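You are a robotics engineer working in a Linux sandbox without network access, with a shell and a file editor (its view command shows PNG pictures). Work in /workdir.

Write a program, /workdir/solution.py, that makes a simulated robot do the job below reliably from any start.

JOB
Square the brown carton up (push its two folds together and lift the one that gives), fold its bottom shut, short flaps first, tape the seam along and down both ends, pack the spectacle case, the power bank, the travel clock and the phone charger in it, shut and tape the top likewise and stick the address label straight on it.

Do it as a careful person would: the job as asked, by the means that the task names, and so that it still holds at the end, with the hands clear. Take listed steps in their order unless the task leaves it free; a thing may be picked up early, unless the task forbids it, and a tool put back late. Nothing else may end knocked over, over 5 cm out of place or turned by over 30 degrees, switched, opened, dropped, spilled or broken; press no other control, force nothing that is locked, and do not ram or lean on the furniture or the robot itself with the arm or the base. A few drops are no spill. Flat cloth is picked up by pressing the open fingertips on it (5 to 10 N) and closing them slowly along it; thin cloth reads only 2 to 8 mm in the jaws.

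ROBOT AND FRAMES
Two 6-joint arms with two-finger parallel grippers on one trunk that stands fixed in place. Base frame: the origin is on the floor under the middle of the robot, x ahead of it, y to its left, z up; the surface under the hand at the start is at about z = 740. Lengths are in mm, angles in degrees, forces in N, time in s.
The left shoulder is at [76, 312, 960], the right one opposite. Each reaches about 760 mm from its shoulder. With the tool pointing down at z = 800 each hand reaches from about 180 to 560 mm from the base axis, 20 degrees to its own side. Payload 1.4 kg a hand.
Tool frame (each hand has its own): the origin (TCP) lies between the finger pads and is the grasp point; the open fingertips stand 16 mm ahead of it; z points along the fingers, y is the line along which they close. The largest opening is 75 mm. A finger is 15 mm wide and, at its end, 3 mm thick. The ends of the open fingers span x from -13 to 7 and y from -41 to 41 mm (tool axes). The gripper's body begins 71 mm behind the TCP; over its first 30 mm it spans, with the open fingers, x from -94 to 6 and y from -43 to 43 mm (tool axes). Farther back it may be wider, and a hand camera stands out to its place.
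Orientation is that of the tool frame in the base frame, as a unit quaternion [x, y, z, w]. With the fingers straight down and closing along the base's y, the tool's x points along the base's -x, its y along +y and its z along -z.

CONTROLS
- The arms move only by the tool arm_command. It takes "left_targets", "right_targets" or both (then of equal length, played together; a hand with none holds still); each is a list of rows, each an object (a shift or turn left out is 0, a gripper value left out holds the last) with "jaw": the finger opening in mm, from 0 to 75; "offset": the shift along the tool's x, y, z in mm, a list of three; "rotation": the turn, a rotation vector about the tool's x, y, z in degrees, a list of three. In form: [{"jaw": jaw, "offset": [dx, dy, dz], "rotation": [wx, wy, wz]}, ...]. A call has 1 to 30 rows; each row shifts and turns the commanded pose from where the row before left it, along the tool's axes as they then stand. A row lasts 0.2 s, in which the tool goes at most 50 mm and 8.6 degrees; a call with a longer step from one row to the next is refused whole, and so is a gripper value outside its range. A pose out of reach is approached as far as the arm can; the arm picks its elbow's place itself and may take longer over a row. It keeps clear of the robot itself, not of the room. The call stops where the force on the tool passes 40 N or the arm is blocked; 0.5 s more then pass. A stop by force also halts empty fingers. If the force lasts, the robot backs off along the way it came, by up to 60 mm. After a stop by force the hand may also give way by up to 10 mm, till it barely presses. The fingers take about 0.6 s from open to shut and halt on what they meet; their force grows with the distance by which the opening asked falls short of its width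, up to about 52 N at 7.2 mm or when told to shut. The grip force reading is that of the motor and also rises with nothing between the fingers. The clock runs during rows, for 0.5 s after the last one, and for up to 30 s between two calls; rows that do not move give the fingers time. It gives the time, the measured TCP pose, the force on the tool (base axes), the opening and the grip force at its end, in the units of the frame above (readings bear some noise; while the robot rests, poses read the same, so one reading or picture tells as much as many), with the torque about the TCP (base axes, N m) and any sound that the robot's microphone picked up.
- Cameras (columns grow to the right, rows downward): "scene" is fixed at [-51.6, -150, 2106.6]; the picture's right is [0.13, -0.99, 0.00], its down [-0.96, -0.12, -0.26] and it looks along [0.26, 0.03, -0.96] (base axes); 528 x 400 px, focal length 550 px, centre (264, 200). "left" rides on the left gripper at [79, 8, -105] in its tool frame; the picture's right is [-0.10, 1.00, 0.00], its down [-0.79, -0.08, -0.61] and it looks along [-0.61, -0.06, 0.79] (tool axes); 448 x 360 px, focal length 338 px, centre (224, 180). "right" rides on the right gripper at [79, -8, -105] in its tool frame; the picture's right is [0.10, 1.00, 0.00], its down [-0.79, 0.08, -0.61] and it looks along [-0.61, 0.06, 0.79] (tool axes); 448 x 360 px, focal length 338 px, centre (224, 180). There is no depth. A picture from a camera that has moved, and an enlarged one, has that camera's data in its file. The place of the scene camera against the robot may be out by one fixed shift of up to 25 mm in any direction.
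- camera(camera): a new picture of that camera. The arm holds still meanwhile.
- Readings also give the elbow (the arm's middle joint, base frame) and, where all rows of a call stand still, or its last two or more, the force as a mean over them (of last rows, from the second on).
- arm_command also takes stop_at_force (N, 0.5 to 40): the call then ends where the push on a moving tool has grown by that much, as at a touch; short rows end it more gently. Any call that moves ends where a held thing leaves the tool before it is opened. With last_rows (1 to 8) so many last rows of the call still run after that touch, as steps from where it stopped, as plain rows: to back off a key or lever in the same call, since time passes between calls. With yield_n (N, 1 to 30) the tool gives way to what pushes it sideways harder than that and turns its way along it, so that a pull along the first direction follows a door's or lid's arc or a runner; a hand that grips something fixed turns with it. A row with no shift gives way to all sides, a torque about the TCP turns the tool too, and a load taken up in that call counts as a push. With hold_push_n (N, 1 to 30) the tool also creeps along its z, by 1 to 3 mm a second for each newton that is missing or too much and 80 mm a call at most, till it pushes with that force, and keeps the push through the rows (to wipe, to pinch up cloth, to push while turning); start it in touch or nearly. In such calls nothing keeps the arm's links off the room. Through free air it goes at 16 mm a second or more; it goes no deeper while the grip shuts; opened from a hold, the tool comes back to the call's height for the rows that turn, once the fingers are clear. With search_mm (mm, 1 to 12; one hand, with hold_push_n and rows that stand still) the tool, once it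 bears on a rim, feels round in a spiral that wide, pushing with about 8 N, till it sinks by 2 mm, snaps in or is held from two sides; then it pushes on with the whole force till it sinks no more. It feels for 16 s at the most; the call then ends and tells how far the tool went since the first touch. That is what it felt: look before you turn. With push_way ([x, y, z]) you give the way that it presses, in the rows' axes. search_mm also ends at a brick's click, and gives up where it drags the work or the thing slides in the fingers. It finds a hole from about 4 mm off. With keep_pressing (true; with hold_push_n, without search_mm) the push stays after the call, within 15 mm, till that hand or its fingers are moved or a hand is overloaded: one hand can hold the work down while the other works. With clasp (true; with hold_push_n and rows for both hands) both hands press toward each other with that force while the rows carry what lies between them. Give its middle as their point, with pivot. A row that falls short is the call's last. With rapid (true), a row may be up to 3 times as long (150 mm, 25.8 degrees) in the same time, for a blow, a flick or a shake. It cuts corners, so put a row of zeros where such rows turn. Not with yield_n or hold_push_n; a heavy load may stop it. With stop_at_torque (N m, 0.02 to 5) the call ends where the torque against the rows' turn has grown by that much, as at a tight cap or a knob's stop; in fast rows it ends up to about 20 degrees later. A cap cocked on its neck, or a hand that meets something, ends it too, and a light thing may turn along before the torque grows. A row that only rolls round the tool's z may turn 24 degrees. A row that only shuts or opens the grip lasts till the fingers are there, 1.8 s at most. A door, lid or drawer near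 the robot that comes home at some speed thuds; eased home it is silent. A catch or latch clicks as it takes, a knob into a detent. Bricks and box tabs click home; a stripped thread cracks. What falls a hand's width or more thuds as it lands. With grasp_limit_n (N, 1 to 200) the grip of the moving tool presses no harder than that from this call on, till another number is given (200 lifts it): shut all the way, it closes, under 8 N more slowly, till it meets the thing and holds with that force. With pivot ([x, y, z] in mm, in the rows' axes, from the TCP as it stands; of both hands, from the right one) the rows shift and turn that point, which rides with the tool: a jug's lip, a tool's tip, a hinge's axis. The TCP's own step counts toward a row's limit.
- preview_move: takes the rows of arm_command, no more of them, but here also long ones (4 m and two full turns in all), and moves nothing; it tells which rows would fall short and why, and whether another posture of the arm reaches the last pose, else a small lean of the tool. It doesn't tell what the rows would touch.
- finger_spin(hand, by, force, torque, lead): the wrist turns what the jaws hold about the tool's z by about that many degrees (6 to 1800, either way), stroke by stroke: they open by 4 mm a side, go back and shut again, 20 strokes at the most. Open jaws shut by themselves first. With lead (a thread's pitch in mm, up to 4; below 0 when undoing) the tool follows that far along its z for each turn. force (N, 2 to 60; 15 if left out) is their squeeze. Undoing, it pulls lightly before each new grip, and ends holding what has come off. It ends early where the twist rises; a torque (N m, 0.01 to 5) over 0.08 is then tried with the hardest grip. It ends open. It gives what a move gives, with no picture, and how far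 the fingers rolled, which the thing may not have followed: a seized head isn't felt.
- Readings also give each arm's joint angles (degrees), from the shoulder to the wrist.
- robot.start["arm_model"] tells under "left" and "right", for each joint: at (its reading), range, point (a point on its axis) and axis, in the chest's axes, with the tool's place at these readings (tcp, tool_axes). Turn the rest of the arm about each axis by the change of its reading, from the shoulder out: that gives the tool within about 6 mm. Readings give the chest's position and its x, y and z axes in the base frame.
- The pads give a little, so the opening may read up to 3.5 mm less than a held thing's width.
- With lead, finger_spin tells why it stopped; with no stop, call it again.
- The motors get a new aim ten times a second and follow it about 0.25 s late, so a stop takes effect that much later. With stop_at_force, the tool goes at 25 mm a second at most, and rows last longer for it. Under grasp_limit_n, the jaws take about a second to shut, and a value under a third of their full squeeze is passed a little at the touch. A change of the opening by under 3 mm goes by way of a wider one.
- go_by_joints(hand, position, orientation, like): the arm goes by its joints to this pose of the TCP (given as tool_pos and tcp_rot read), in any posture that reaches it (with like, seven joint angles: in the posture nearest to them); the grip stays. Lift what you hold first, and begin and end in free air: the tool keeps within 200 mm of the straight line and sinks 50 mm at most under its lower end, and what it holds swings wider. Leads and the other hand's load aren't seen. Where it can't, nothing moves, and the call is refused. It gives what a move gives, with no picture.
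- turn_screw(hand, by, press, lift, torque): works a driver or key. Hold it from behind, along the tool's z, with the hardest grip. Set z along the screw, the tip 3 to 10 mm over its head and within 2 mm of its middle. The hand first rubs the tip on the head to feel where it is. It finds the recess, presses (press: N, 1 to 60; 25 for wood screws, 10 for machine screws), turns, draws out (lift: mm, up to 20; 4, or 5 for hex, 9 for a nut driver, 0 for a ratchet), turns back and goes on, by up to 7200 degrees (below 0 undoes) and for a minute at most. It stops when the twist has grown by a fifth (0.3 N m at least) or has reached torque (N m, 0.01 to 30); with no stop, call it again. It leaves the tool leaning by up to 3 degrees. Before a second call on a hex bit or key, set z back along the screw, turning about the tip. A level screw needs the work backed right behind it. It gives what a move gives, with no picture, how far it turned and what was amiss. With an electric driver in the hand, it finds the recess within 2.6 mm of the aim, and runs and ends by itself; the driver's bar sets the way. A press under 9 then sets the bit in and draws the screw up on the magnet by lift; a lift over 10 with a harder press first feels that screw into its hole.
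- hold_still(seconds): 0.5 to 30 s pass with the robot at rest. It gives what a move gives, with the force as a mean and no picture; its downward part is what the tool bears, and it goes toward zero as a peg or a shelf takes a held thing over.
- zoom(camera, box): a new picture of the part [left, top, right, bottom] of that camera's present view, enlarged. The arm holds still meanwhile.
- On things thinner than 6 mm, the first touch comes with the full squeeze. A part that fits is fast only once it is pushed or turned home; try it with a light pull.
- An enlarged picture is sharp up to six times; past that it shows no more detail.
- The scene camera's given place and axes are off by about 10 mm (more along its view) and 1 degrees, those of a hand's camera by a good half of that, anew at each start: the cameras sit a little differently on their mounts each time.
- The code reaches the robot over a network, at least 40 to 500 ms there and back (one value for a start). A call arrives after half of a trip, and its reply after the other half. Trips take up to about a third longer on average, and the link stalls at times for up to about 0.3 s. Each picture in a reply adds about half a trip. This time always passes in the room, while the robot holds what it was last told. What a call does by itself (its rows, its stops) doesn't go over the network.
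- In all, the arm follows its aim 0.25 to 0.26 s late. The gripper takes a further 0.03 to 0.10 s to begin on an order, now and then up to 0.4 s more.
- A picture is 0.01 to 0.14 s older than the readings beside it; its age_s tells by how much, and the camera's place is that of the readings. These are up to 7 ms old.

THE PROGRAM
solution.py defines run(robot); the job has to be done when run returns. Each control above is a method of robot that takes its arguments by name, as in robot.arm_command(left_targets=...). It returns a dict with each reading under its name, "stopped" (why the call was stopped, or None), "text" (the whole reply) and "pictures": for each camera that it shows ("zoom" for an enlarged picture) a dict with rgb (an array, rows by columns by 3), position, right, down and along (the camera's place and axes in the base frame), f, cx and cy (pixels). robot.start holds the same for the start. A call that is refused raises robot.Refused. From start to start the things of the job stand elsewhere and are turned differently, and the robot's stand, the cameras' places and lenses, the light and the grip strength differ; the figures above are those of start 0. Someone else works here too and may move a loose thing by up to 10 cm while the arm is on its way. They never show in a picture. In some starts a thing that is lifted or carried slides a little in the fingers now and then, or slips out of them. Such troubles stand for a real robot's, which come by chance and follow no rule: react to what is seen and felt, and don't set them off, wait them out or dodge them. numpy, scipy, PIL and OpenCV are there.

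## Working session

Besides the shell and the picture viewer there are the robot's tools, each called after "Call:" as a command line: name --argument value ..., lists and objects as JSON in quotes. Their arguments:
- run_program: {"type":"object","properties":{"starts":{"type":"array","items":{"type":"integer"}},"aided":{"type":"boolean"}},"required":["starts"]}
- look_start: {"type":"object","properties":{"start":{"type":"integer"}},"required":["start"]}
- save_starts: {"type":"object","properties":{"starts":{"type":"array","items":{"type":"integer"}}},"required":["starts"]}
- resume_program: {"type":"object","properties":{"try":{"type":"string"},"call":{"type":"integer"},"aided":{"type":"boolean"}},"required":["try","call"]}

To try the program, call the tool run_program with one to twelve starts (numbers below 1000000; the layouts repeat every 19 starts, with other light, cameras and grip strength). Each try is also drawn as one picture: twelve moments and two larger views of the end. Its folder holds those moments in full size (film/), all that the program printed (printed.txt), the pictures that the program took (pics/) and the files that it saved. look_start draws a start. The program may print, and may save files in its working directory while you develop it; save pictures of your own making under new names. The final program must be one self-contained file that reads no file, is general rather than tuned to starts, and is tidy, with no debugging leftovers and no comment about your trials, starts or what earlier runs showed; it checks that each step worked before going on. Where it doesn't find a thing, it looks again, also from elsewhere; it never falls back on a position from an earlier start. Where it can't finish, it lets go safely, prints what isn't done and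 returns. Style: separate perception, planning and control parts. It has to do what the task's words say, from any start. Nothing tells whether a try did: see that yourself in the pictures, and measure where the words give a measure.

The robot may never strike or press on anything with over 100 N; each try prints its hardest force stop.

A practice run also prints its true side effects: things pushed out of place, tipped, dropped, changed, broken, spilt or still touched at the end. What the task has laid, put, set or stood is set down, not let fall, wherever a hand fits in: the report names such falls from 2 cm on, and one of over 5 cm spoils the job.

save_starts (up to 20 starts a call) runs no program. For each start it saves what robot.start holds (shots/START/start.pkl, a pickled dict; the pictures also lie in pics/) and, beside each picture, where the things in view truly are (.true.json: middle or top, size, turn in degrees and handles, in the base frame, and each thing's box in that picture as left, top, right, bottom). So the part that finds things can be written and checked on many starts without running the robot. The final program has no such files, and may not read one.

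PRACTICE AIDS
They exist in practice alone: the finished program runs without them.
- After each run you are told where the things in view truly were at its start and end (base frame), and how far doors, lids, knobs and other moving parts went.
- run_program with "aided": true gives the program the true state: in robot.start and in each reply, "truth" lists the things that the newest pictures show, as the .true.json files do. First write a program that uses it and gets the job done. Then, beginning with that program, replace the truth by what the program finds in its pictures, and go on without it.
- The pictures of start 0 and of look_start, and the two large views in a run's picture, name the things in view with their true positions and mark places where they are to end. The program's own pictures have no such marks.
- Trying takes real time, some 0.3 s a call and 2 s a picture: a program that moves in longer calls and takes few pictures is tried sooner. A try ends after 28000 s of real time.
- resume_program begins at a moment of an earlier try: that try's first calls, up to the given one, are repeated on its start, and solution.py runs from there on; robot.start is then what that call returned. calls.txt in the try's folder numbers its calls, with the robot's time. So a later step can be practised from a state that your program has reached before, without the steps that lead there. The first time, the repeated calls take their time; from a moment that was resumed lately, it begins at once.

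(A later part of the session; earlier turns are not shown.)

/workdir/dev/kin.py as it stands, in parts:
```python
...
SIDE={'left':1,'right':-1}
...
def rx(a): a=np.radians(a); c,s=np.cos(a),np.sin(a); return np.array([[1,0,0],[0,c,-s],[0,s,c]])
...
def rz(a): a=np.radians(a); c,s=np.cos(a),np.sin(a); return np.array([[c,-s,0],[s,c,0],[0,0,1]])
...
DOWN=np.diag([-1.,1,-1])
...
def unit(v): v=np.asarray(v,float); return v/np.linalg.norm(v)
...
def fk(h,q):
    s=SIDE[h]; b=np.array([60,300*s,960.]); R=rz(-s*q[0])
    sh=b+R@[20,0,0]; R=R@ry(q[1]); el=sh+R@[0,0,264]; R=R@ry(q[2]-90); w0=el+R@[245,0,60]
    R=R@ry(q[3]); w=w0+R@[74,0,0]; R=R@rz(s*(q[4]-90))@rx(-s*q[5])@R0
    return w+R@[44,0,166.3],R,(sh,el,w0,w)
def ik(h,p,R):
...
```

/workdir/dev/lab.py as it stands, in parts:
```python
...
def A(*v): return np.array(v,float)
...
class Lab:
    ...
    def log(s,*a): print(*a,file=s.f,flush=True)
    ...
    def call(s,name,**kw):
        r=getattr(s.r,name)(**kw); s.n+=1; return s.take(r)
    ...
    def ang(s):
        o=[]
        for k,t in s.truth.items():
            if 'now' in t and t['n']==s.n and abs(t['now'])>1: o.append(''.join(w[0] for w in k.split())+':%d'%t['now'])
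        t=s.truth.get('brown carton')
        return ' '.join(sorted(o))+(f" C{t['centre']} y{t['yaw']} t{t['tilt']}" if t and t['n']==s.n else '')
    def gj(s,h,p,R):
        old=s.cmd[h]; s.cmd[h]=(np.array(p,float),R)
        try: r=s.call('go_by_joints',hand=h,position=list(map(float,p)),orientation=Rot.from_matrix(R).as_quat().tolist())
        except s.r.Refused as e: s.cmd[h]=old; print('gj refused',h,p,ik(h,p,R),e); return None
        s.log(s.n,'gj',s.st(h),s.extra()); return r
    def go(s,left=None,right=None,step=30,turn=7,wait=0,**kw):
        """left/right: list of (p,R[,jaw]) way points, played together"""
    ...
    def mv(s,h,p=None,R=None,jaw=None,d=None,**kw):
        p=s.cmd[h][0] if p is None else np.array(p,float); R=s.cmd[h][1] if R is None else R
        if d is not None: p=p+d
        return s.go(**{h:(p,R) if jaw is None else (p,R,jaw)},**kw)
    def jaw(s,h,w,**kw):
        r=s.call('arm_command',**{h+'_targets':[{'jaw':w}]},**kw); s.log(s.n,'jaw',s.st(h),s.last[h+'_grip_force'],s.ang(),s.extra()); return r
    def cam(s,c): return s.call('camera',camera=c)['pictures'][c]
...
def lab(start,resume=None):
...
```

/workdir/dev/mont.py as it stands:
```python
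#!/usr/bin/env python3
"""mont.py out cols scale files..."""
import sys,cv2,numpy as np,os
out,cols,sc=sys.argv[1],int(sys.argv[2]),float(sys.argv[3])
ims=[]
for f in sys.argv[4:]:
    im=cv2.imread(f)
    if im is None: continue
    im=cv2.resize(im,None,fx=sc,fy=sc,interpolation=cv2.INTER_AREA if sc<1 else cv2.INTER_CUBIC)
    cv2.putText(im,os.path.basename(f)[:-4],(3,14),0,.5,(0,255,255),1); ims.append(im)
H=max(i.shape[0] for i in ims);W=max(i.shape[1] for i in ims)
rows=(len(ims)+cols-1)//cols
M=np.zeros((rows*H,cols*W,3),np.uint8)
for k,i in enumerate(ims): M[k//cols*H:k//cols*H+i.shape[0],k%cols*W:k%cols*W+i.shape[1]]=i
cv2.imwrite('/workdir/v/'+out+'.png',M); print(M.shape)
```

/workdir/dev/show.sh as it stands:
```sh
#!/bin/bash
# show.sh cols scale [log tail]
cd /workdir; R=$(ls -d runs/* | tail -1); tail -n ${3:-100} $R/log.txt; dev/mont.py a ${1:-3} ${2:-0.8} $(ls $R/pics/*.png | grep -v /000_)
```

Call:
run_program --starts '[2]' --aided true

```text
start 2: the program ran to its end; ended at 31 s after 22 calls; force stops 0; side effects: lost carton is still touched; lost clock is still touched; picture: runs/008_start2/film.png
truly, at the start (base frame, mm): brown carton middle [340.0, -145.0, 742.0], turned -90.0 degrees; spectacle case middle [317.0, 196.0, 757.0], turned -174.0 degrees; brown carton inside top [295.0, -145.0, 818.0], turned -90.0 degrees; power bank middle [221.0, 102.0, 751.0], turned -84.0 degrees; travel clock middle [412.0, 9.0, 753.0], turned -96.0 degrees; phone charger middle [345.0, 87.0, 754.0], turned 76.0 degrees; address label middle [510.0, 120.0, 815.0], turned -90.0 degrees; brown carton left bottom flap middle [255.0, -110.0, 748.0], turned to 0.0 degrees (shut 90.0, open 0.0); brown carton left wall middle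 [340.0, -110.0, 748.0], turned to 2.0 degrees (shut 90.0, open 0.0); brown carton front bottom flap middle [251.0, -145.0, 742.0], turned to 0.0 degrees (shut 90.0, open 0.0); label feeder middle [536.0, 120.0, 777.0], turned -90.0 degrees; brown carton back bottom flap middle [251.0, -295.0, 751.0], turned to 0.0 degrees (shut 90.0, open 0.0); brown carton left top flap middle [425.0, -110.0, 748.0], turned to 0.0 degrees (shut 90.0, open 0.0); brown carton back wall middle [340.0, -295.0, 751.0], turned to 178.0 degrees (shut 90.0, open 0.0); brown carton front top flap middle [429.0, -145.0, 742.0], turned to 0.0 degrees (shut 90.0, open 0.0); brown carton right bottom flap middle [255.0, -330.0, 744.0], turned to -0.0 degrees (shut 90.0, open 0.0)
truly, at the end (base frame, mm): brown carton middle [340.0, -147.0, 742.0], turned -90.0 degrees; spectacle case middle [317.0, 196.0, 757.0], turned -174.0 degrees; brown carton inside top [295.0, -147.0, 818.0], turned -90.0 degrees; power bank middle [221.0, 102.0, 751.0], turned -84.0 degrees; travel clock middle [420.0, -8.0, 753.0], turned -94.0 degrees; phone charger middle [345.0, 87.0, 754.0], turned 76.0 degrees; address label middle [510.0, 120.0, 815.0], turned -90.0 degrees; brown carton right wall middle [340.0, -332.0, 744.0], turned to 2.0 degrees (shut 90.0, open 0.0); brown carton left wall middle [340.0, -111.0, 748.0], turned to 2.0 degrees (shut 90.0, open 0.0); brown carton back wall middle [340.0, -296.0, 751.0], turned to 178.0 degrees (shut 90.0, open 0.0); brown carton right top flap middle [425.0, -332.0, 744.0], turned to -0.0 degrees (shut 90.0, open 0.0); brown carton right bottom flap middle [255.0, -331.0, 744.0], turned to -0.0 degrees (shut 90.0, open 0.0); brown carton left top flap middle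 [425.0, -112.0, 748.0], turned to 0.0 degrees (shut 90.0, open 0.0); brown carton left bottom flap middle [255.0, -111.0, 748.0], turned to 0.0 degrees (shut 90.0, open 0.0); brown carton back top flap middle [429.0, -297.0, 751.0], turned to 0.0 degrees (shut 90.0, open 0.0); red tape gun middle [382.0, -523.0, 769.0], turned 7.0 degrees
truly, parts that move: brown carton left bottom flap turns from 90 (shut) to 0 (open) degrees: 0 at the start, 0 to 0 on the way, 0 at the end; brown carton left wall turns from 90 (shut) to 0 (open) degrees: 2 at the start, 2 to 2 on the way, 2 at the end; brown carton front bottom flap turns from 90 (shut) to 0 (open) degrees: 0 at the start, 0 to 0 on the way, 0 at the end; brown carton back bottom flap turns from 90 (shut) to 0 (open) degrees: 0 at the start, 0 to 0 on the way, 0 at the end; brown carton left top flap turns from 90 (shut) to 0 (open) degrees: 0 at the start, 0 to 0 on the way, 0 at the end; brown carton back wall turns from 90 (shut) to 0 (open) degrees: 178 at the start, 178 to 178 on the way, 178 at the end; brown carton front top flap turns from 90 (shut) to 0 (open) degrees: 0 at the start, 0 to 0 on the way, 0 at the end; brown carton right bottom flap turns from 90 (shut) to 0 (open) degrees: -0 at the start, -0 to -0 on the way, -0 at the end
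3 r p400,-380,899 e0,0,-1 r1,0,0 F-2,-1,0 w0
real 23 calls 22
```

```bash
/workdir/dev/show.sh 3 0.9
```

```text
1 gj r p400,-380,899 e0,0,-1 r1,0,0 F-8,-2,-2 w75 
2 jaw r p400,-380,899 e0,0,-1 r1,0,0 F-2,-1,0 w0 39.8 bw:178 rw:2 C[340.0, -145.0, 742.0] y-90.0 t0 
4 gj r p342,-437,863 e2,-2,3 r-1,-1,0 F-4,3,1 w0 
5 gj l p344,-8,866 e4,-4,6 r0,-2,0 F0,-1,2 w75 
6 l p344,-11,757 e4,-6,13 r-2,-1,0 F-2,1,9 w0 ; r p342,-431,774 e2,4,30 r2,0,-1 F-5,4,12 w0 bw:178 lw:2 rw:2 C[340.0, -145.0, 742.0] y-90.0 t0 
7 l p345,-26,758 e5,-2,12 r-2,-1,0 F-1,2,4 w0 ; r p345,-423,770 e5,-9,24 r1,-1,-2 F0,-6,11 w0 bw:178 lw:2 rw:2 C[340.0, -145.0, 742.0] y-90.0 t0 
9 l p343,-29,757 e3,1,7 r-1,-1,0 F-3,4,4 w0 ; r p348,-411,768 e8,-11,16 r0,-2,-1 F0,-7,9 w0 bw:178 lw:2 rw:2 C[340.0, -145.0, 742.0] y-90.0 t0 
11 r p342,-398,774 e2,-2,-4 r0,-1,0 F2,-3,-2 w0 bw:178 lw:2 rw:2 C[340.0, -146.0, 742.0] y-90.0 t0 
12 r p340,-387,808 e0,-2,-5 r0,0,0 F2,-4,-2 w0 bw:178 lw:2 rw:2 C[340.0, -146.0, 742.0] y-90.0 t0 
14 r p340,-360,847 e0,-3,-6 r0,0,0 F2,-2,-2 w0 bw:178 lw:2 rw:2 C[340.0, -146.0, 742.0] y-90.0 t0 
15 r p338,-309,882 e-2,-3,-4 r0,1,0 F1,-1,0 w0 bw:178 lw:2 rw:2 C[340.0, -146.0, 742.0] y-90.0 t0 
16 r p340,-262,890 e0,-4,-4 r0,1,0 F4,-4,1 w0 bw:178 lw:2 rw:2 C[340.0, -146.0, 742.0] y-90.0 t0 
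18 r p340,-304,887 e0,2,1 r0,0,0 F-3,3,1 w0 bw:178 lw:2 rw:2 C[340.0, -146.0, 742.0] y-90.0 t0 
19 r p340,-355,855 e0,2,2 r0,0,0 F-3,3,2 w0 bw:178 lw:2 rw:2 C[340.0, -146.0, 742.0] y-90.0 t0 
20 r p339,-381,817 e-1,4,4 r0,0,0 F-3,3,1 w0 bw:178 lw:2 rw:2 C[340.0, -146.0, 742.0] y-90.0 t0 
22 r p340,-393,782 e0,3,4 r0,0,0 F-4,6,2 w0 bw:178 lw:2 rw:2 C[340.0, -147.0, 742.0] y-90.0 t0 
(720, 1425, 3)
```

View /workdir/v/a.png

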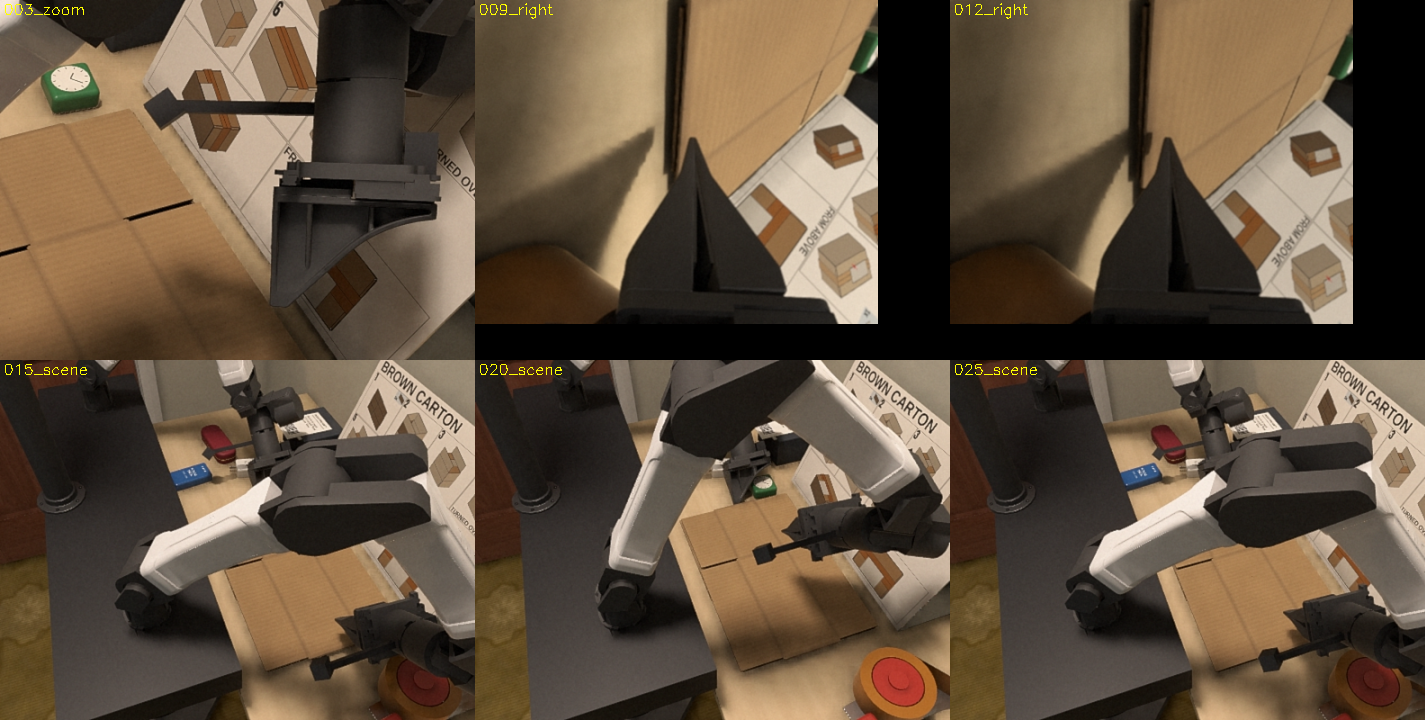

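```bash
cd /workdir; cat > solution.py <<'EOF'
import sys; sys.path.insert(0,'/workdir/dev')
from lab import *
@lab(9)
def run(L):
    RL=rx(-30)@DOWN
    RR=rx(3)@rz(-90)@DOWN
    L.gj('right',[330,-425,860],RR); L.gj('left',[335,-10,860],RL)
    L.go(left=([335,-10,748],RL,0),right=([330,-425,750],RR,50),step=15)
    L.go(left=([335,-26,750],RL),right=([330,-410,753],RR),step=5)
    L.go(left=([335,-34,752],RL),right=([330,-395,756],RR),step=5)
    L.cam('right');L.cam('left')
    for th in (5,10,25,45,70,90,70,45,25,10):
        a=np.radians(th)
        L.mv('right',[330,-262-133*np.cos(a),756+125*np.sin(a)],step=8)
        if th in(25,90): L.cam('scene')
EOF
```

```text
(no output)
```

Call:
run_program --starts '[9]' --aided true

```text
start 9: the program ran to its end; ended at 28 s after 20 calls; force stops 0; side effects: lost carton is still touched; lost carton right is still touched; picture: runs/009_start9/film.png
truly, at the start (base frame, mm): spectacle case middle [219.0, 194.0, 757.0], turned 149.0 degrees; brown carton inside top [295.0, -145.0, 818.0], turned -90.0 degrees; power bank middle [363.0, 45.0, 751.0], turned 102.0 degrees; travel clock middle [380.0, 220.0, 753.0], turned 115.0 degrees; phone charger middle [497.0, 243.0, 754.0], turned 21.0 degrees; address label middle [510.0, 120.0, 815.0], turned -90.0 degrees; brown carton left bottom flap middle [255.0, -110.0, 748.0], turned to 0.0 degrees (shut 90.0, open 0.0); brown carton left wall middle [340.0, -110.0, 748.0], turned to 2.0 degrees (shut 90.0, open 0.0); brown carton front bottom flap middle [251.0, -145.0, 742.0], turned to 0.0 degrees (shut 90.0, open 0.0); brown carton left top flap middle [425.0, -110.0, 748.0], turned to 0.0 degrees (shut 90.0, open 0.0); brown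 carton back wall middle [340.0, -295.0, 751.0], turned to 178.0 degrees (shut 90.0, open 0.0); brown carton back bottom flap middle [251.0, -295.0, 751.0], turned to 0.0 degrees (shut 90.0, open 0.0); brown carton front top flap middle [429.0, -145.0, 742.0], turned to 0.0 degrees (shut 90.0, open 0.0); brown carton back top flap middle [429.0, -295.0, 751.0], turned to 0.0 degrees (shut 90.0, open 0.0); carton leaflet middle [569.0, -210.0, 883.0], turned -90.0 degrees; label feeder middle [536.0, 120.0, 777.0], turned -90.0 degrees
truly, at the end (base frame, mm): brown carton middle [340.0, -141.0, 749.0], turned -89.0 degrees; spectacle case middle [219.0, 194.0, 757.0], turned 149.0 degrees; brown carton inside top [295.0, -136.0, 826.0], turned -89.0 degrees; power bank middle [363.0, 45.0, 751.0], turned 102.0 degrees; phone charger middle [497.0, 243.0, 754.0], turned 21.0 degrees; address label middle [510.0, 120.0, 815.0], turned -90.0 degrees; brown carton left wall middle [339.0, -105.0, 753.0], turned to 2.1 degrees (shut 90.0, open 0.0); brown carton left bottom flap middle [254.0, -106.0, 753.0], turned to 0.0 degrees (shut 90.0, open 0.0); brown carton back wall middle [342.0, -290.0, 768.0], turned to 177.9 degrees (shut 90.0, open 0.0); brown carton left top flap middle [424.0, -104.0, 753.0], turned to 0.0 degrees (shut 90.0, open 0.0); brown carton back bottom flap middle [253.0, -291.0, 768.0], turned to 0.0 degrees (shut 90.0, open 0.0); brown carton front bottom flap middle [251.0, -142.0, 749.0], turned to 0.2 degrees (shut 90.0, open 0.0); red tape gun middle [378.0, -543.0, 769.0], turned 5.0 degrees; brown carton back top flap middle [431.0, -288.0, 768.0], turned to 0.0 degrees (shut 90.0, open 0.0); brown carton front top flap middle [429.0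, -139.0, 749.0], turned to -0.0 degrees (shut 90.0, open 0.0); label feeder middle [536.0, 120.0, 777.0], turned -90.0 degrees
truly, parts that move: brown carton left bottom flap turns from 90 (shut) to 0 (open) degrees: 0 at the start, 0 to 0 on the way, 0 at the end; brown carton left wall turns from 90 (shut) to 0 (open) degrees: 2 at the start, 2 to 2.1 on the way, 2.1 at the end; brown carton front bottom flap turns from 90 (shut) to 0 (open) degrees: 0 at the start, 0 to 0.2 on the way, 0.2 at the end; brown carton left top flap turns from 90 (shut) to 0 (open) degrees: 0 at the start, 0 to 0 on the way, 0 at the end; brown carton back wall turns from 90 (shut) to 0 (open) degrees: 178 at the start, 177.9 to 178 on the way, 177.9 at the end; brown carton back bottom flap turns from 90 (shut) to 0 (open) degrees: 0 at the start, 0 to 0 on the way, 0 at the end; brown carton front top flap turns from 90 (shut) to 0 (open) degrees: 0 at the start, 0 to 0 on the way, -0 at the end; brown carton back top flap turns from 90 (shut) to 0 (open) degrees: 0 at the start, 0 to 0 on the way, 0 at the end
real 23 calls 20
```

```bash
/workdir/dev/show.sh 3 0.8
```

```text
1 gj r p332,-427,864 e2,-2,4 r-1,-1,0 F0,2,1 w75 
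2 gj l p335,-9,864 e0,1,4 r0,-1,0 F-2,0,1 w75 
3 l p337,-12,753 e2,-2,5 r0,-1,0 F0,0,3 w0 ; r p332,-428,755 e2,-3,5 r-1,0,0 F0,0,3 w50 bw:178 lw:2 
4 l p335,-23,754 e0,3,4 r0,0,0 F-2,2,2 w0 ; r p333,-424,755 e3,-14,2 r-3,0,0 F2,-6,1 w50 bw:178 lw:2 
5 l p335,-26,754 e0,8,2 r1,0,0 F-4,5,1 w0 ; r p336,-416,755 e6,-21,-1 r-4,-1,-1 F2,-7,0 w50 bw:178 lw:2 
8 r p335,-415,762 e5,-21,-4 r-4,-1,0 F2,-7,-4 w50 bw:178 lw:2 C[339.0, -144.0, 744.0] y-89.0 t1 
9 r p336,-414,774 e6,-21,-4 r-4,-1,0 F0,-6,-3 w50 bw:178 lw:2 C[339.0, -144.0, 747.0] y-89.0 t3 
10 r p337,-410,805 e7,-27,-4 r-6,-2,0 F0,-7,-3 w50 bw:178 lw:2 C[339.0, -143.0, 756.0] y-89.0 t7 
12 r p344,-401,842 e14,-45,-2 r-10,-3,0 F1,-12,0 w50 bw:178 lw:2 C[341.0, -141.0, 767.0] y-88.0 t13 
13 r p358,-384,880 e28,-77,6 r-18,-6,-2 F0,-21,4 w50 bw:178 lw:2 C[346.0, -137.0, 777.0] y-86.0 t19 
14 r p374,-371,901 e44,-109,20 r-26,-10,-4 F0,-29,10 w50 bw:178 lw:2 C[351.0, -133.0, 783.0] y-83.0 t22 
16 r p355,-381,883 e25,-74,10 r-20,-5,-2 F-1,-12,5 w50 bw:177 lw:2 C[345.0, -134.0, 778.0] y-86.0 t19 
17 r p341,-396,848 e11,-40,4 r-11,-2,0 F-1,-6,3 w50 bw:177 lw:2 C[341.0, -137.0, 769.0] y-89.0 t14 
18 r p337,-406,811 e7,-24,2 r-6,-1,0 F0,-2,3 w50 bw:177 lw:2 C[340.0, -140.0, 758.0] y-89.0 t8 
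20 r p337,-411,780 e7,-18,3 r-5,-1,0 F0,-2,0 w50 bw:177 lw:2 C[340.0, -141.0, 749.0] y-89.0 t4 
(640, 1266, 3)
```

View /workdir/v/a.png

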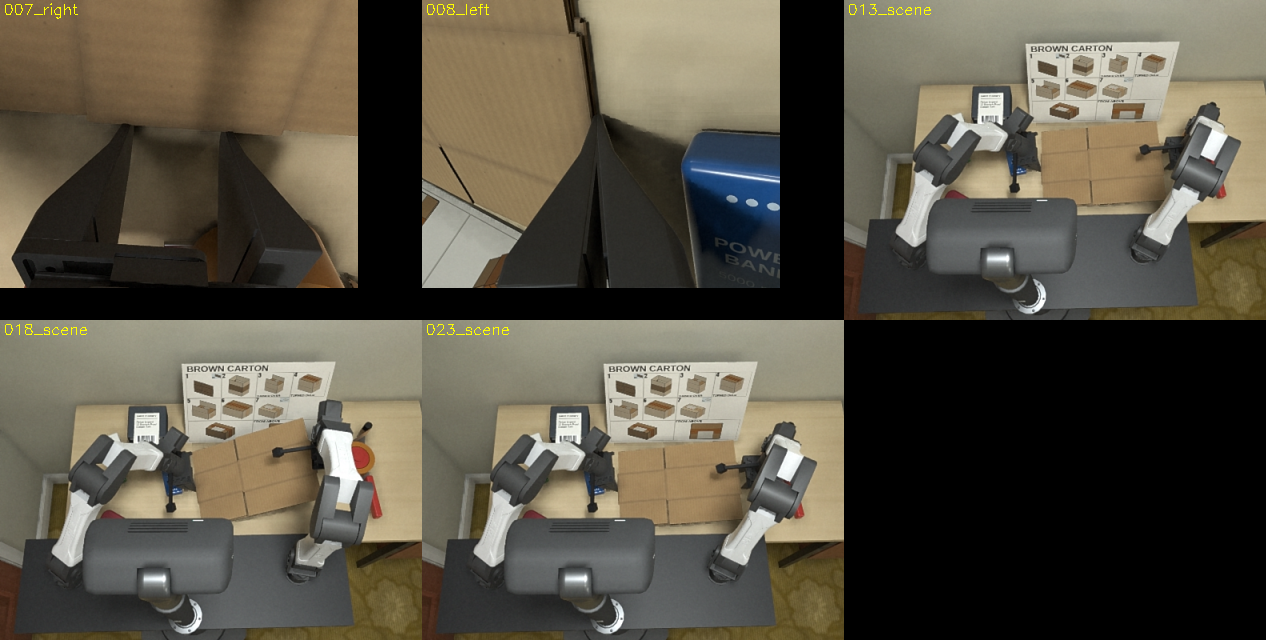

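```bash
cd /workdir/dev; cat >> kin.py <<'EOF'
def jac(h,q):
    """6x6: tool twist (m, rad) per rad"""
    p,R,_=fk(h,q); J=np.zeros((6,6))
    for i in range(6):
        d=np.array(q,float); d[i]+=.01; p2,R2,_=fk(h,d)
        J[:3,i]=(p2-p)/1000/np.radians(.01); J[3:,i]=Rot.from_matrix(R2@R.T).as_rotvec()/np.radians(.01)
    return J
EOF
cat > t.py <<'EOF'
from lab import *; import glob
np.set_printoptions(precision=2)
E=[];T=[]
for f in glob.glob('../runs/00[6-9]*/hist.pkl'):
    for e in pickle.load(open(f,'rb')):
        for h in SIDE:
            q=np.delete(e['last'][h+'_joint angles'],2); qc=ik(h,*e['cmd'][h])
            q=ik(h,np.array(e['last'][h+'_tool_pos']),Rot.from_quat(e['last'][h+'_tcp_rot']).as_matrix())
            tau=jac(h,q).T@np.r_[e['last'][h+'_force'],e['last'][h+'_moment']]
            E.append(np.radians(q-qc));T.append(tau)
            if '009' in f and h=='right' and e['n'] in (1,3,4,10,12,13,14,16,20): print(e['n'],q-qc,tau)
E=np.array(E);T=np.array(T)
k=(E*T).sum(0)/(E*E).sum(0); print(k,(T-k*E).std(0),np.degrees(np.percentile(abs(E),60,axis=0)))
EOF
python3 t.py
```

```text
1 [ 0.09 -0.81 -0.2  -0.13  0.41 -0.37] [ 0.47 -0.26  0.22  0.38 -0.25  0.03]
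3 [ 0.03 -0.95 -0.18  0.34  0.46 -0.28] [ 0.15 -0.66 -0.22  0.14 -0.07 -0.03]
4 [-0.96 -0.29 -0.93 -0.48  1.9  -1.09] [-1.13 -1.27 -2.14 -1.01  0.59 -0.02]
10 [-1.51  0.23 -0.4  -3.98  4.49 -1.36] [-1.87  0.16 -0.95 -0.91  1.16 -0.18]
12 [-2.33 -0.28 -0.66 -5.92  8.03 -2.32] [-2.9  -0.7  -2.26 -1.54  1.71 -0.31]
13 [-4.05 -1.1  -1.85 -7.93 15.74 -3.47] [-5.71 -1.53 -2.89 -1.43  3.39 -0.6 ]
14 [-6.1  -2.3  -2.87 -8.84 24.21 -4.47] [-8.1  -3.2  -4.38 -1.52  4.67 -0.71]
16 [-2.47 -1.76 -2.05 -6.41 17.95 -2.  ] [-3.31 -1.67 -2.15 -0.74  2.52 -0.41]
20 [-0.2  -0.94 -0.57 -1.8   3.92  0.14] [-0.38 -0.36 -0.57 -0.29  0.33 -0.01]
[71.92 48.19 90.42  8.88 10.75 10.21] [0.38 0.71 0.65 0.63 0.23 0.09] [0.36 0.71 0.48 0.57 0.51 0.36]
```

```bash
cd /workdir; cat >> dev/kin.py <<'EOF'
KP=np.array([80,80,80,10,10,10.])
def lean(h,p,R,F,at=(0,0,12),M=(0,0,0)):
    """pose to command so that the tool at (p,R) pushes with F at its point `at`"""
    q=ik(h,p,R); F=np.array(F,float); w=np.r_[F,np.cross(R@np.array(at)/1000,F)+M]
    return fk(h,q+np.degrees(jac(h,q).T@w/KP))[:2]
EOF
cat > solution.py <<'EOF'
import sys; sys.path.insert(0,'/workdir/dev')
from lab import *
@lab(9)
def run(L):
    RL=rx(-30)@DOWN
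    RR=rx(3)@rz(-90)@DOWN
    L.gj('right',[330,-430,860],RR); L.gj('left',[335,-10,860],RL)
    L.go(left=([335,-10,748],RL,0),right=([330,-430,750],RR,50),step=15)
    def both(F,zl,zr,**kw):
        pl=A(335,-25,753+zl); pr=A(333,-423,755+zr); u=unit(pl-pr)
        L.log('F',F,zl,zr)
        L.go(left=lean('left',pl,RL,-F*u),right=lean('right',pr,RR,F*u),step=6,turn=2,wait=3,**kw)
    for F in (5,15,25,33): both(F,0,0)
    both(15,0,0);both(15,15,0);both(15,40,0);both(25,40,0);both(33,40,0)
    L.cam('scene');L.cam('left');L.cam('right')
    both(25,40,40);both(33,40,40)
    L.cam('scene');L.cam('left');L.cam('right')
EOF
```

```text
(no output)
```

Call:
run_program --starts '[9]' --aided true

```text
start 9: the program ran to its end; ended at 40 s after 20 calls; force stops 0; side effects: none; picture: runs/010_start9/film.png
truly, at the start (base frame, mm): spectacle case middle [219.0, 194.0, 757.0], turned 149.0 degrees; brown carton inside top [295.0, -145.0, 818.0], turned -90.0 degrees; power bank middle [363.0, 45.0, 751.0], turned 102.0 degrees; travel clock middle [380.0, 220.0, 753.0], turned 115.0 degrees; phone charger middle [497.0, 243.0, 754.0], turned 21.0 degrees; address label middle [510.0, 120.0, 815.0], turned -90.0 degrees; brown carton left bottom flap middle [255.0, -110.0, 748.0], turned to 0.0 degrees (shut 90.0, open 0.0); brown carton left wall middle [340.0, -110.0, 748.0], turned to 2.0 degrees (shut 90.0, open 0.0); brown carton front bottom flap middle [251.0, -145.0, 742.0], turned to 0.0 degrees (shut 90.0, open 0.0); brown carton left top flap middle [425.0, -110.0, 748.0], turned to 0.0 degrees (shut 90.0, open 0.0); brown carton back wall middle [340.0, -295.0, 751.0], turned to 178.0 degrees (shut 90.0, open 0.0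); brown carton back bottom flap middle [251.0, -295.0, 751.0], turned to 0.0 degrees (shut 90.0, open 0.0); brown carton front top flap middle [429.0, -145.0, 742.0], turned to 0.0 degrees (shut 90.0, open 0.0); brown carton back top flap middle [429.0, -295.0, 751.0], turned to 0.0 degrees (shut 90.0, open 0.0); carton leaflet middle [569.0, -210.0, 883.0], turned -90.0 degrees; label feeder middle [536.0, 120.0, 777.0], turned -90.0 degrees
truly, at the end (base frame, mm): spectacle case middle [219.0, 194.0, 757.0], turned 149.0 degrees; brown carton inside top [293.0, -106.0, 818.0], turned -89.0 degrees; power bank middle [363.0, 45.0, 751.0], turned 102.0 degrees; phone charger middle [497.0, 243.0, 754.0], turned 21.0 degrees; address label middle [510.0, 120.0, 815.0], turned -90.0 degrees; brown carton back bottom flap middle [250.0, -256.0, 751.0], turned to 0.0 degrees (shut 90.0, open 0.0); brown carton back wall middle [339.0, -255.0, 751.0], turned to 178.0 degrees (shut 90.0, open 0.0); brown carton left wall middle [338.0, -70.0, 748.0], turned to 2.0 degrees (shut 90.0, open 0.0); brown carton front bottom flap middle [249.0, -106.0, 742.0], turned to 0.0 degrees (shut 90.0, open 0.0); brown carton back top flap middle [428.0, -254.0, 751.0], turned to 0.0 degrees (shut 90.0, open 0.0); brown carton left bottom flap middle [253.0, -71.0, 748.0], turned to 0.0 degrees (shut 90.0, open 0.0); brown carton front top flap middle [427.0, -104.0, 742.0], turned to 0.0 degrees (shut 90.0, open 0.0); brown carton left top flap middle [422.0, -69.0, 748.0], turned to 0.0 degrees (shut 90.0, open 0.0); carton leaflet middle [569.0, -210.0, 883.0], turned -90.0 degrees; red tape gun middle [378.0, -542.0, 769.0], turned 5.0 degrees; label feeder middle [536.0, 120.0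, 777.0], turned -90.0 degrees
truly, parts that move: brown carton left bottom flap turns from 90 (shut) to 0 (open) degrees: 0 at the start, 0 to 0 on the way, 0 at the end; brown carton left wall turns from 90 (shut) to 0 (open) degrees: 2 at the start, 2 to 2 on the way, 2 at the end; brown carton front bottom flap turns from 90 (shut) to 0 (open) degrees: 0 at the start, 0 to 0 on the way, 0 at the end; brown carton left top flap turns from 90 (shut) to 0 (open) degrees: 0 at the start, 0 to 0 on the way, 0 at the end; brown carton back wall turns from 90 (shut) to 0 (open) degrees: 178 at the start, 178 to 178 on the way, 178 at the end; brown carton back bottom flap turns from 90 (shut) to 0 (open) degrees: 0 at the start, 0 to 0 on the way, 0 at the end; brown carton front top flap turns from 90 (shut) to 0 (open) degrees: 0 at the start, 0 to 0 on the way, 0 at the end; brown carton back top flap turns from 90 (shut) to 0 (open) degrees: 0 at the start, 0 to 0 on the way, 0 at the end
real 21 calls 20
```

```bash
/workdir/dev/show.sh 3 0.8
```

```text
1 gj r p331,-433,864 e1,-3,4 r-1,-1,1 F-2,3,1 w75 
2 gj l p336,-10,865 e1,0,5 r0,-1,0 F-2,0,2 w75 
3 l p337,-12,753 e2,-2,5 r0,0,0 F0,-1,3 w0 ; r p331,-433,756 e1,-3,6 r-1,0,0 F-2,2,6 w50 bw:178 lw:2 
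F 5 0 0
4 l p340,-43,768 e-1,5,0 r1,0,0 F-2,2,1 w0 ; r p327,-404,757 e5,-8,-1 r-2,-1,0 F0,-1,0 w50 bw:178 lw:2 
F 15 0 0
5 l p345,-85,796 e-1,6,-7 r1,1,0 F0,2,-1 w0 ; r p304,-351,772 e4,-5,2 r-1,-1,0 F0,-1,0 w50 bw:178 lw:2 
F 25 0 0
6 l p342,-123,831 e-2,6,-13 r2,1,0 F0,1,-2 w0 ; r p282,-306,794 e3,-4,1 r-1,0,0 F0,-1,2 w50 bw:178 lw:2 
F 33 0 0
7 l p337,-150,866 e0,5,-13 r2,1,1 F1,0,-2 w0 ; r p270,-276,814 e2,-3,-1 r-1,-1,0 F0,0,1 w50 bw:178 lw:2 
F 15 0 0
8 l p347,-97,813 e1,-6,10 r-1,0,0 F0,0,2 w0 ; r p296,-341,770 e-4,5,-1 r1,1,0 F1,0,-2 w50 bw:178 lw:2 
F 15 15 0
9 l p343,-92,809 e-2,-2,-6 r0,1,0 F2,-3,-2 w0 ; r p296,-341,770 e-4,5,-2 r1,1,0 F0,1,-1 w50 bw:178 lw:2 
F 15 40 0
10 l p340,-86,828 e-3,0,-7 r0,1,0 F1,-1,-2 w0 ; r p297,-341,770 e-4,4,-3 r1,1,0 F1,1,-2 w50 bw:178 lw:2 
F 25 40 0
11 l p339,-115,856 e-1,6,-13 r2,1,0 F1,1,-3 w0 ; r p284,-306,795 e2,-4,-2 r-1,0,0 F1,-1,0 w50 bw:178 lw:2 
F 33 40 0
12 l p334,-141,886 e1,4,-12 r1,1,1 F1,-1,-2 w0 ; r p274,-276,819 e3,-3,-1 r-1,-1,0 F-1,-1,2 w50 bw:178 lw:2 
F 25 40 40
16 l p339,-129,877 e-1,-3,-4 r0,1,-1 F4,-4,-1 w0 ; r p282,-301,830 e-2,4,-2 r1,1,0 F1,1,-3 w50 bw:178 lw:2 
F 33 40 40
17 l p333,-146,901 e1,4,-14 r2,1,1 F1,0,-1 w0 ; r p275,-279,853 e2,-3,-2 r-1,0,0 F0,-2,0 w50 bw:178 lw:2 
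(640, 1266, 3)
```

View /workdir/v/a.png

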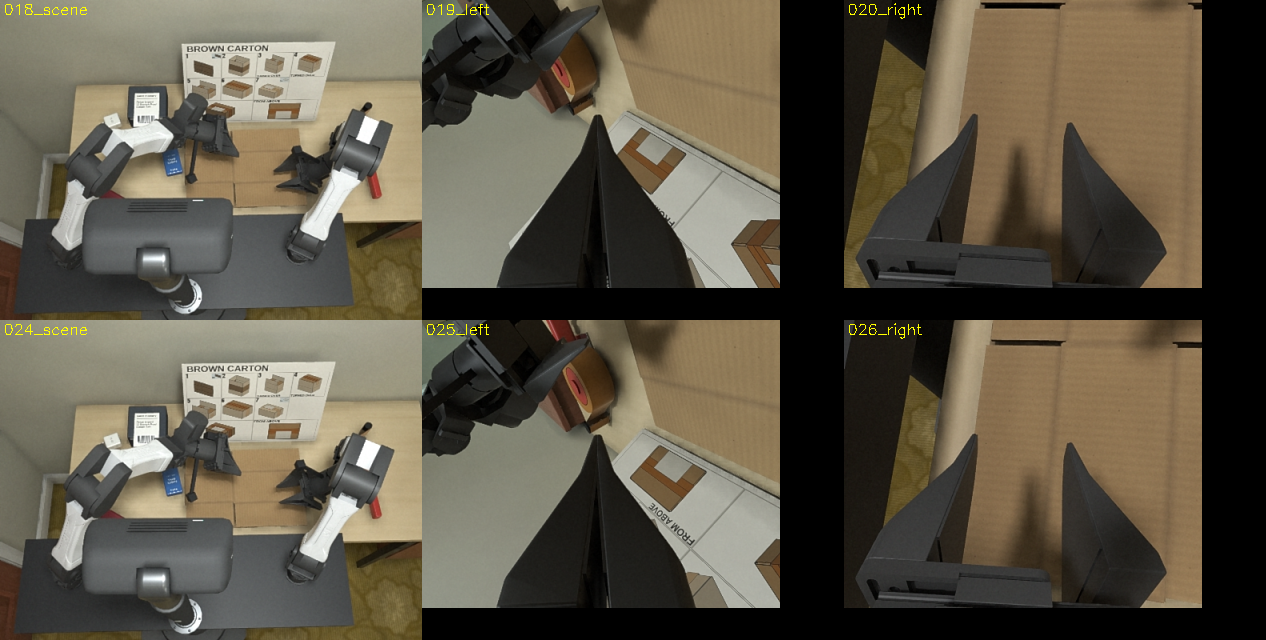

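```bash
cd /workdir; cat > solution.py <<'EOF'
import sys; sys.path.insert(0,'/workdir/dev')
from lab import *
@lab(9)
def run(L):
    RL=rx(-30)@DOWN
    RR=rx(3)@rz(-90)@DOWN
    L.gj('right',[330,-430,860],RR); L.gj('left',[335,-10,860],RL)
    L.go(left=([335,-10,746],RL,0),right=([330,-430,750],RR,50),step=15)
    L.go(left=([335,-30,746],RL,0),right=([330,-410,750],RR,50),step=5)
    def both(F,zl,zr,**kw):
        pl=A(335,-25,752+zl); pr=A(333,-423,754+zr); u=unit(pl-pr)
        L.log('F',F,zl,zr)
        L.go(left=lean('left',pl,RL,-F*u+A(0,0,-(2+.2*F)*(zl==0))),right=lean('right',pr,RR,F*u+A(0,0,-(2+.2*F)*(zr==0))),step=6,turn=2,wait=3,**kw)
    for F in (5,15,25,33): both(F,0,0)
    both(15,0,0);both(15,15,0);both(15,40,0);both(25,40,0);both(33,40,0)
    L.cam('scene');L.cam('left');L.cam('right')
EOF
```

```text
(no output)
```

Call:
run_program --starts '[9]' --aided true

```text
start 9: the program ran to its end; ended at 34 s after 16 calls; force stops 0; side effects: lost carton is still touched; lost carton right is still touched; lost carton left is still touched; lost gun is still touched; picture: runs/011_start9/film.png
truly, at the start (base frame, mm): spectacle case middle [219.0, 194.0, 757.0], turned 149.0 degrees; brown carton inside top [295.0, -145.0, 818.0], turned -90.0 degrees; power bank middle [363.0, 45.0, 751.0], turned 102.0 degrees; travel clock middle [380.0, 220.0, 753.0], turned 115.0 degrees; phone charger middle [497.0, 243.0, 754.0], turned 21.0 degrees; address label middle [510.0, 120.0, 815.0], turned -90.0 degrees; brown carton left bottom flap middle [255.0, -110.0, 748.0], turned to 0.0 degrees (shut 90.0, open 0.0); brown carton left wall middle [340.0, -110.0, 748.0], turned to 2.0 degrees (shut 90.0, open 0.0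); brown carton front bottom flap middle [251.0, -145.0, 742.0], turned to 0.0 degrees (shut 90.0, open 0.0); brown carton left top flap middle [425.0, -110.0, 748.0], turned to 0.0 degrees (shut 90.0, open 0.0); brown carton back wall middle [340.0, -295.0, 751.0], turned to 178.0 degrees (shut 90.0, open 0.0); brown carton back bottom flap middle [251.0, -295.0, 751.0], turned to 0.0 degrees (shut 90.0, open 0.0); brown carton front top flap middle [429.0, -145.0, 742.0], turned to 0.0 degrees (shut 90.0, open 0.0); brown carton back top flap middle [429.0, -295.0, 751.0], turned to 0.0 degrees (shut 90.0, open 0.0); carton leaflet middle [569.0, -210.0, 883.0], turned -90.0 degrees; label feeder middle [536.0, 120.0, 777.0], turned -90.0 degrees
truly, at the end (base frame, mm): brown carton middle [338.0, -148.0, 763.0], turned -89.0 degrees; spectacle case middle [219.0, 194.0, 757.0], turned 149.0 degrees; brown carton inside top [293.0, -155.0, 839.0], turned -89.0 degrees; power bank middle [363.0, 45.0, 751.0], turned 102.0 degrees; travel clock middle [380.0, 220.0, 753.0], turned 115.0 degrees; phone charger middle [497.0, 243.0, 754.0], turned 21.0 degrees; address label middle [510.0, 120.0, 815.0], turned -90.0 degrees; brown carton left wall middle [337.0, -114.0, 772.0], turned to 2.0 degrees (shut 90.0, open 0.0); brown carton left bottom flap middle [253.0, -115.0, 772.0], turned to 0.0 degrees (shut 90.0, open 0.0); brown carton back wall middle [339.0, -299.0, 760.0], turned to 178.0 degrees (shut 90.0, open 0.0); brown carton left top flap middle [422.0, -113.0, 772.0], turned to 0.0 degrees (shut 90.0, open 0.0); red tape gun middle [378.0, -543.0, 769.0], turned 5.0 degrees; brown carton back bottom flap middle [250.0, -299.0, 760.0], turned to 0.0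 degrees (shut 90.0, open 0.0); brown carton front bottom flap middle [249.0, -149.0, 763.0], turned to 0.0 degrees (shut 90.0, open 0.0); brown carton back top flap middle [428.0, -298.0, 760.0], turned to 0.0 degrees (shut 90.0, open 0.0); brown carton front top flap middle [427.0, -148.0, 763.0], turned to 0.1 degrees (shut 90.0, open 0.0)
truly, parts that move: brown carton left bottom flap turns from 90 (shut) to 0 (open) degrees: 0 at the start, 0 to 0 on the way, 0 at the end; brown carton left wall turns from 90 (shut) to 0 (open) degrees: 2 at the start, 2 to 2 on the way, 2 at the end; brown carton front bottom flap turns from 90 (shut) to 0 (open) degrees: 0 at the start, 0 to 0 on the way, 0 at the end; brown carton left top flap turns from 90 (shut) to 0 (open) degrees: 0 at the start, 0 to 0 on the way, 0 at the end; brown carton back wall turns from 90 (shut) to 0 (open) degrees: 178 at the start, 178 to 178 on the way, 178 at the end; brown carton back bottom flap turns from 90 (shut) to 0 (open) degrees: 0 at the start, 0 to 0 on the way, 0 at the end; brown carton front top flap turns from 90 (shut) to 0 (open) degrees: 0 at the start, 0 to 0.1 on the way, 0.1 at the end; brown carton back top flap turns from 90 (shut) to 0 (open) degrees: 0 at the start, 0 to 0 on the way, 0 at the end
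real 27 calls 16
```

```bash
/workdir/dev/show.sh 3 0.8
```

```text
1 gj r p332,-433,864 e2,-3,4 r-1,-1,1 F1,1,2 w75 
2 gj l p335,-8,863 e0,2,3 r0,-1,0 F-6,2,1 w75 
3 l p337,-12,753 e2,-2,7 r0,-1,0 F-2,2,5 w0 ; r p332,-433,756 e2,-3,6 r-1,0,0 F0,1,5 w50 bw:178 lw:2 
4 l p337,-19,753 e2,11,7 r1,1,1 F-6,8,7 w0 ; r p334,-428,755 e4,-18,5 r-3,0,0 F2,-7,5 w50 bw:178 lw:2 
F 5 0 0
5 l p337,-31,755 e0,9,-1 r2,1,0 F0,2,1 w0 ; r p333,-422,755 e14,-25,3 r-6,-3,-1 F-3,-2,3 w50 bw:178 lw:2 
F 15 0 0
6 l p336,-34,756 e-6,47,-25 r11,4,3 F-1,12,5 w0 ; r p332,-418,754 e38,-72,-9 r-17,-7,-2 F0,-12,3 w50 bw:178 lw:2 
F 25 0 0
7 l p336,-35,757 e-6,82,-54 r19,6,6 F-2,22,6 w0 ; r p330,-415,753 e58,-112,-29 r-28,-12,0 F1,-23,5 w50 bw:178 lw:2 
F 33 0 0
8 l p336,-37,758 e-1,106,-80 r26,8,10 F-1,30,6 w0 ; r p330,-413,753 e73,-140,-50 r-36,-17,2 F0,-29,6 w50 bw:178 lw:2 
F 15 0 0
9 l p335,-33,756 e-7,47,-25 r11,4,3 F-1,12,5 w0 ; r p332,-418,754 e38,-72,-9 r-17,-7,-2 F0,-11,5 w50 bw:178 lw:2 
F 15 15 0
10 l p335,-33,762 e-10,57,-52 r14,4,4 F3,11,-3 w0 ; r p331,-418,754 e37,-71,-10 r-17,-7,-2 F0,-13,3 w50 bw:178 lw:2 
F 15 40 0
11 l p334,-33,786 e-8,53,-48 r13,4,3 F0,12,-4 w0 ; r p331,-416,754 e35,-70,-11 r-17,-6,-1 F2,-15,3 w50 bw:178 lw:2 
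F 25 40 0
12 l p334,-35,788 e-6,86,-80 r22,7,7 F-1,23,-1 w0 ; r p330,-414,754 e55,-111,-32 r-28,-11,0 F1,-23,3 w50 bw:178 lw:2 
F 33 40 0
13 l p333,-37,789 e0,109,-108 r29,9,11 F-2,29,-1 w0 ; r p330,-411,753 e68,-138,-53 r-36,-16,2 F1,-30,2 w50 bw:178 lw:2 
(320, 1266, 3)
```

View /workdir/v/a.png

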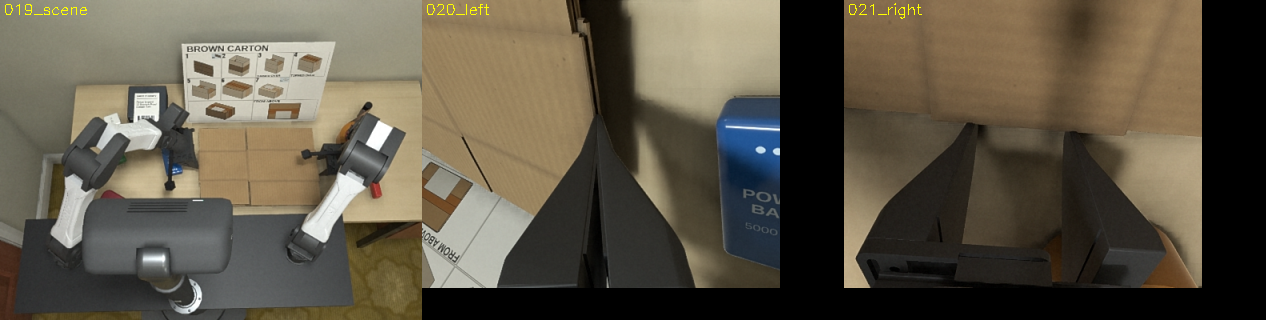

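```bash
cd /workdir; sed -i "s/':%d'%t\['now'\]/':%g'%t['now']/" dev/lab.py; cat > solution.py <<'EOF'
import sys; sys.path.insert(0,'/workdir/dev')
from lab import *
@lab(9)
def run(L):
    h='right'; R=rz(8)@DOWN
    L.gj(h,[320,-563,860],R); L.mv(h,[320,-563,765],step=15); L.jaw(h,0); L.mv(h,[300,-670,775]); L.jaw(h,60); L.mv(h,d=[0,0,100])
    RL=rx(-35)@DOWN
    RR=rx(40)@DOWN
    L.gj('right',[335,-430,860],RR); L.gj('left',[335,-10,860],RL)
    L.go(left=([335,-10,746],RL,0),right=([335,-430,746],RR,0),step=15)
    L.call('zoom',camera='right',box=[200,0,350,120]); L.call('zoom',camera='left',box=[100,0,250,120])
    L.go(left=([335,-70,746],RL,0),right=([335,-470,746],RR,0),step=5)
    def both(F,zl,zr,hr,**kw):
        pl=A(335,-67,751+zl); pr=A(335,-453,751+zr+hr); u=unit(pl-pr)
        L.go(left=lean('left',pl,RL,-F*u+A(0,0,-(2+.1*F)*(zl==0))),right=lean('right',pr,RR,F*u),step=10,turn=3,wait=3,**kw)
    for hr in (0,3,5,7,9,11):
        L.log('hr',hr)
        L.go(left=([335,-70,746],RL),right=([335,-470,746+hr+15],RR),step=10)
        L.mv('right',[335,-470,746+hr],step=5);L.mv('right',[335,-440,746+hr],step=5)
        both(12,0,0,hr);both(12,0,20,hr);both(35,0,20,hr)
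        L.call('zoom',camera='right',box=[160,60,310,180])
        if L.truth['left wall']['now']>5: break
        both(12,0,20,hr);both(5,0,0,hr)
    L.cam('scene')
EOF
```

```text
(no output)
```

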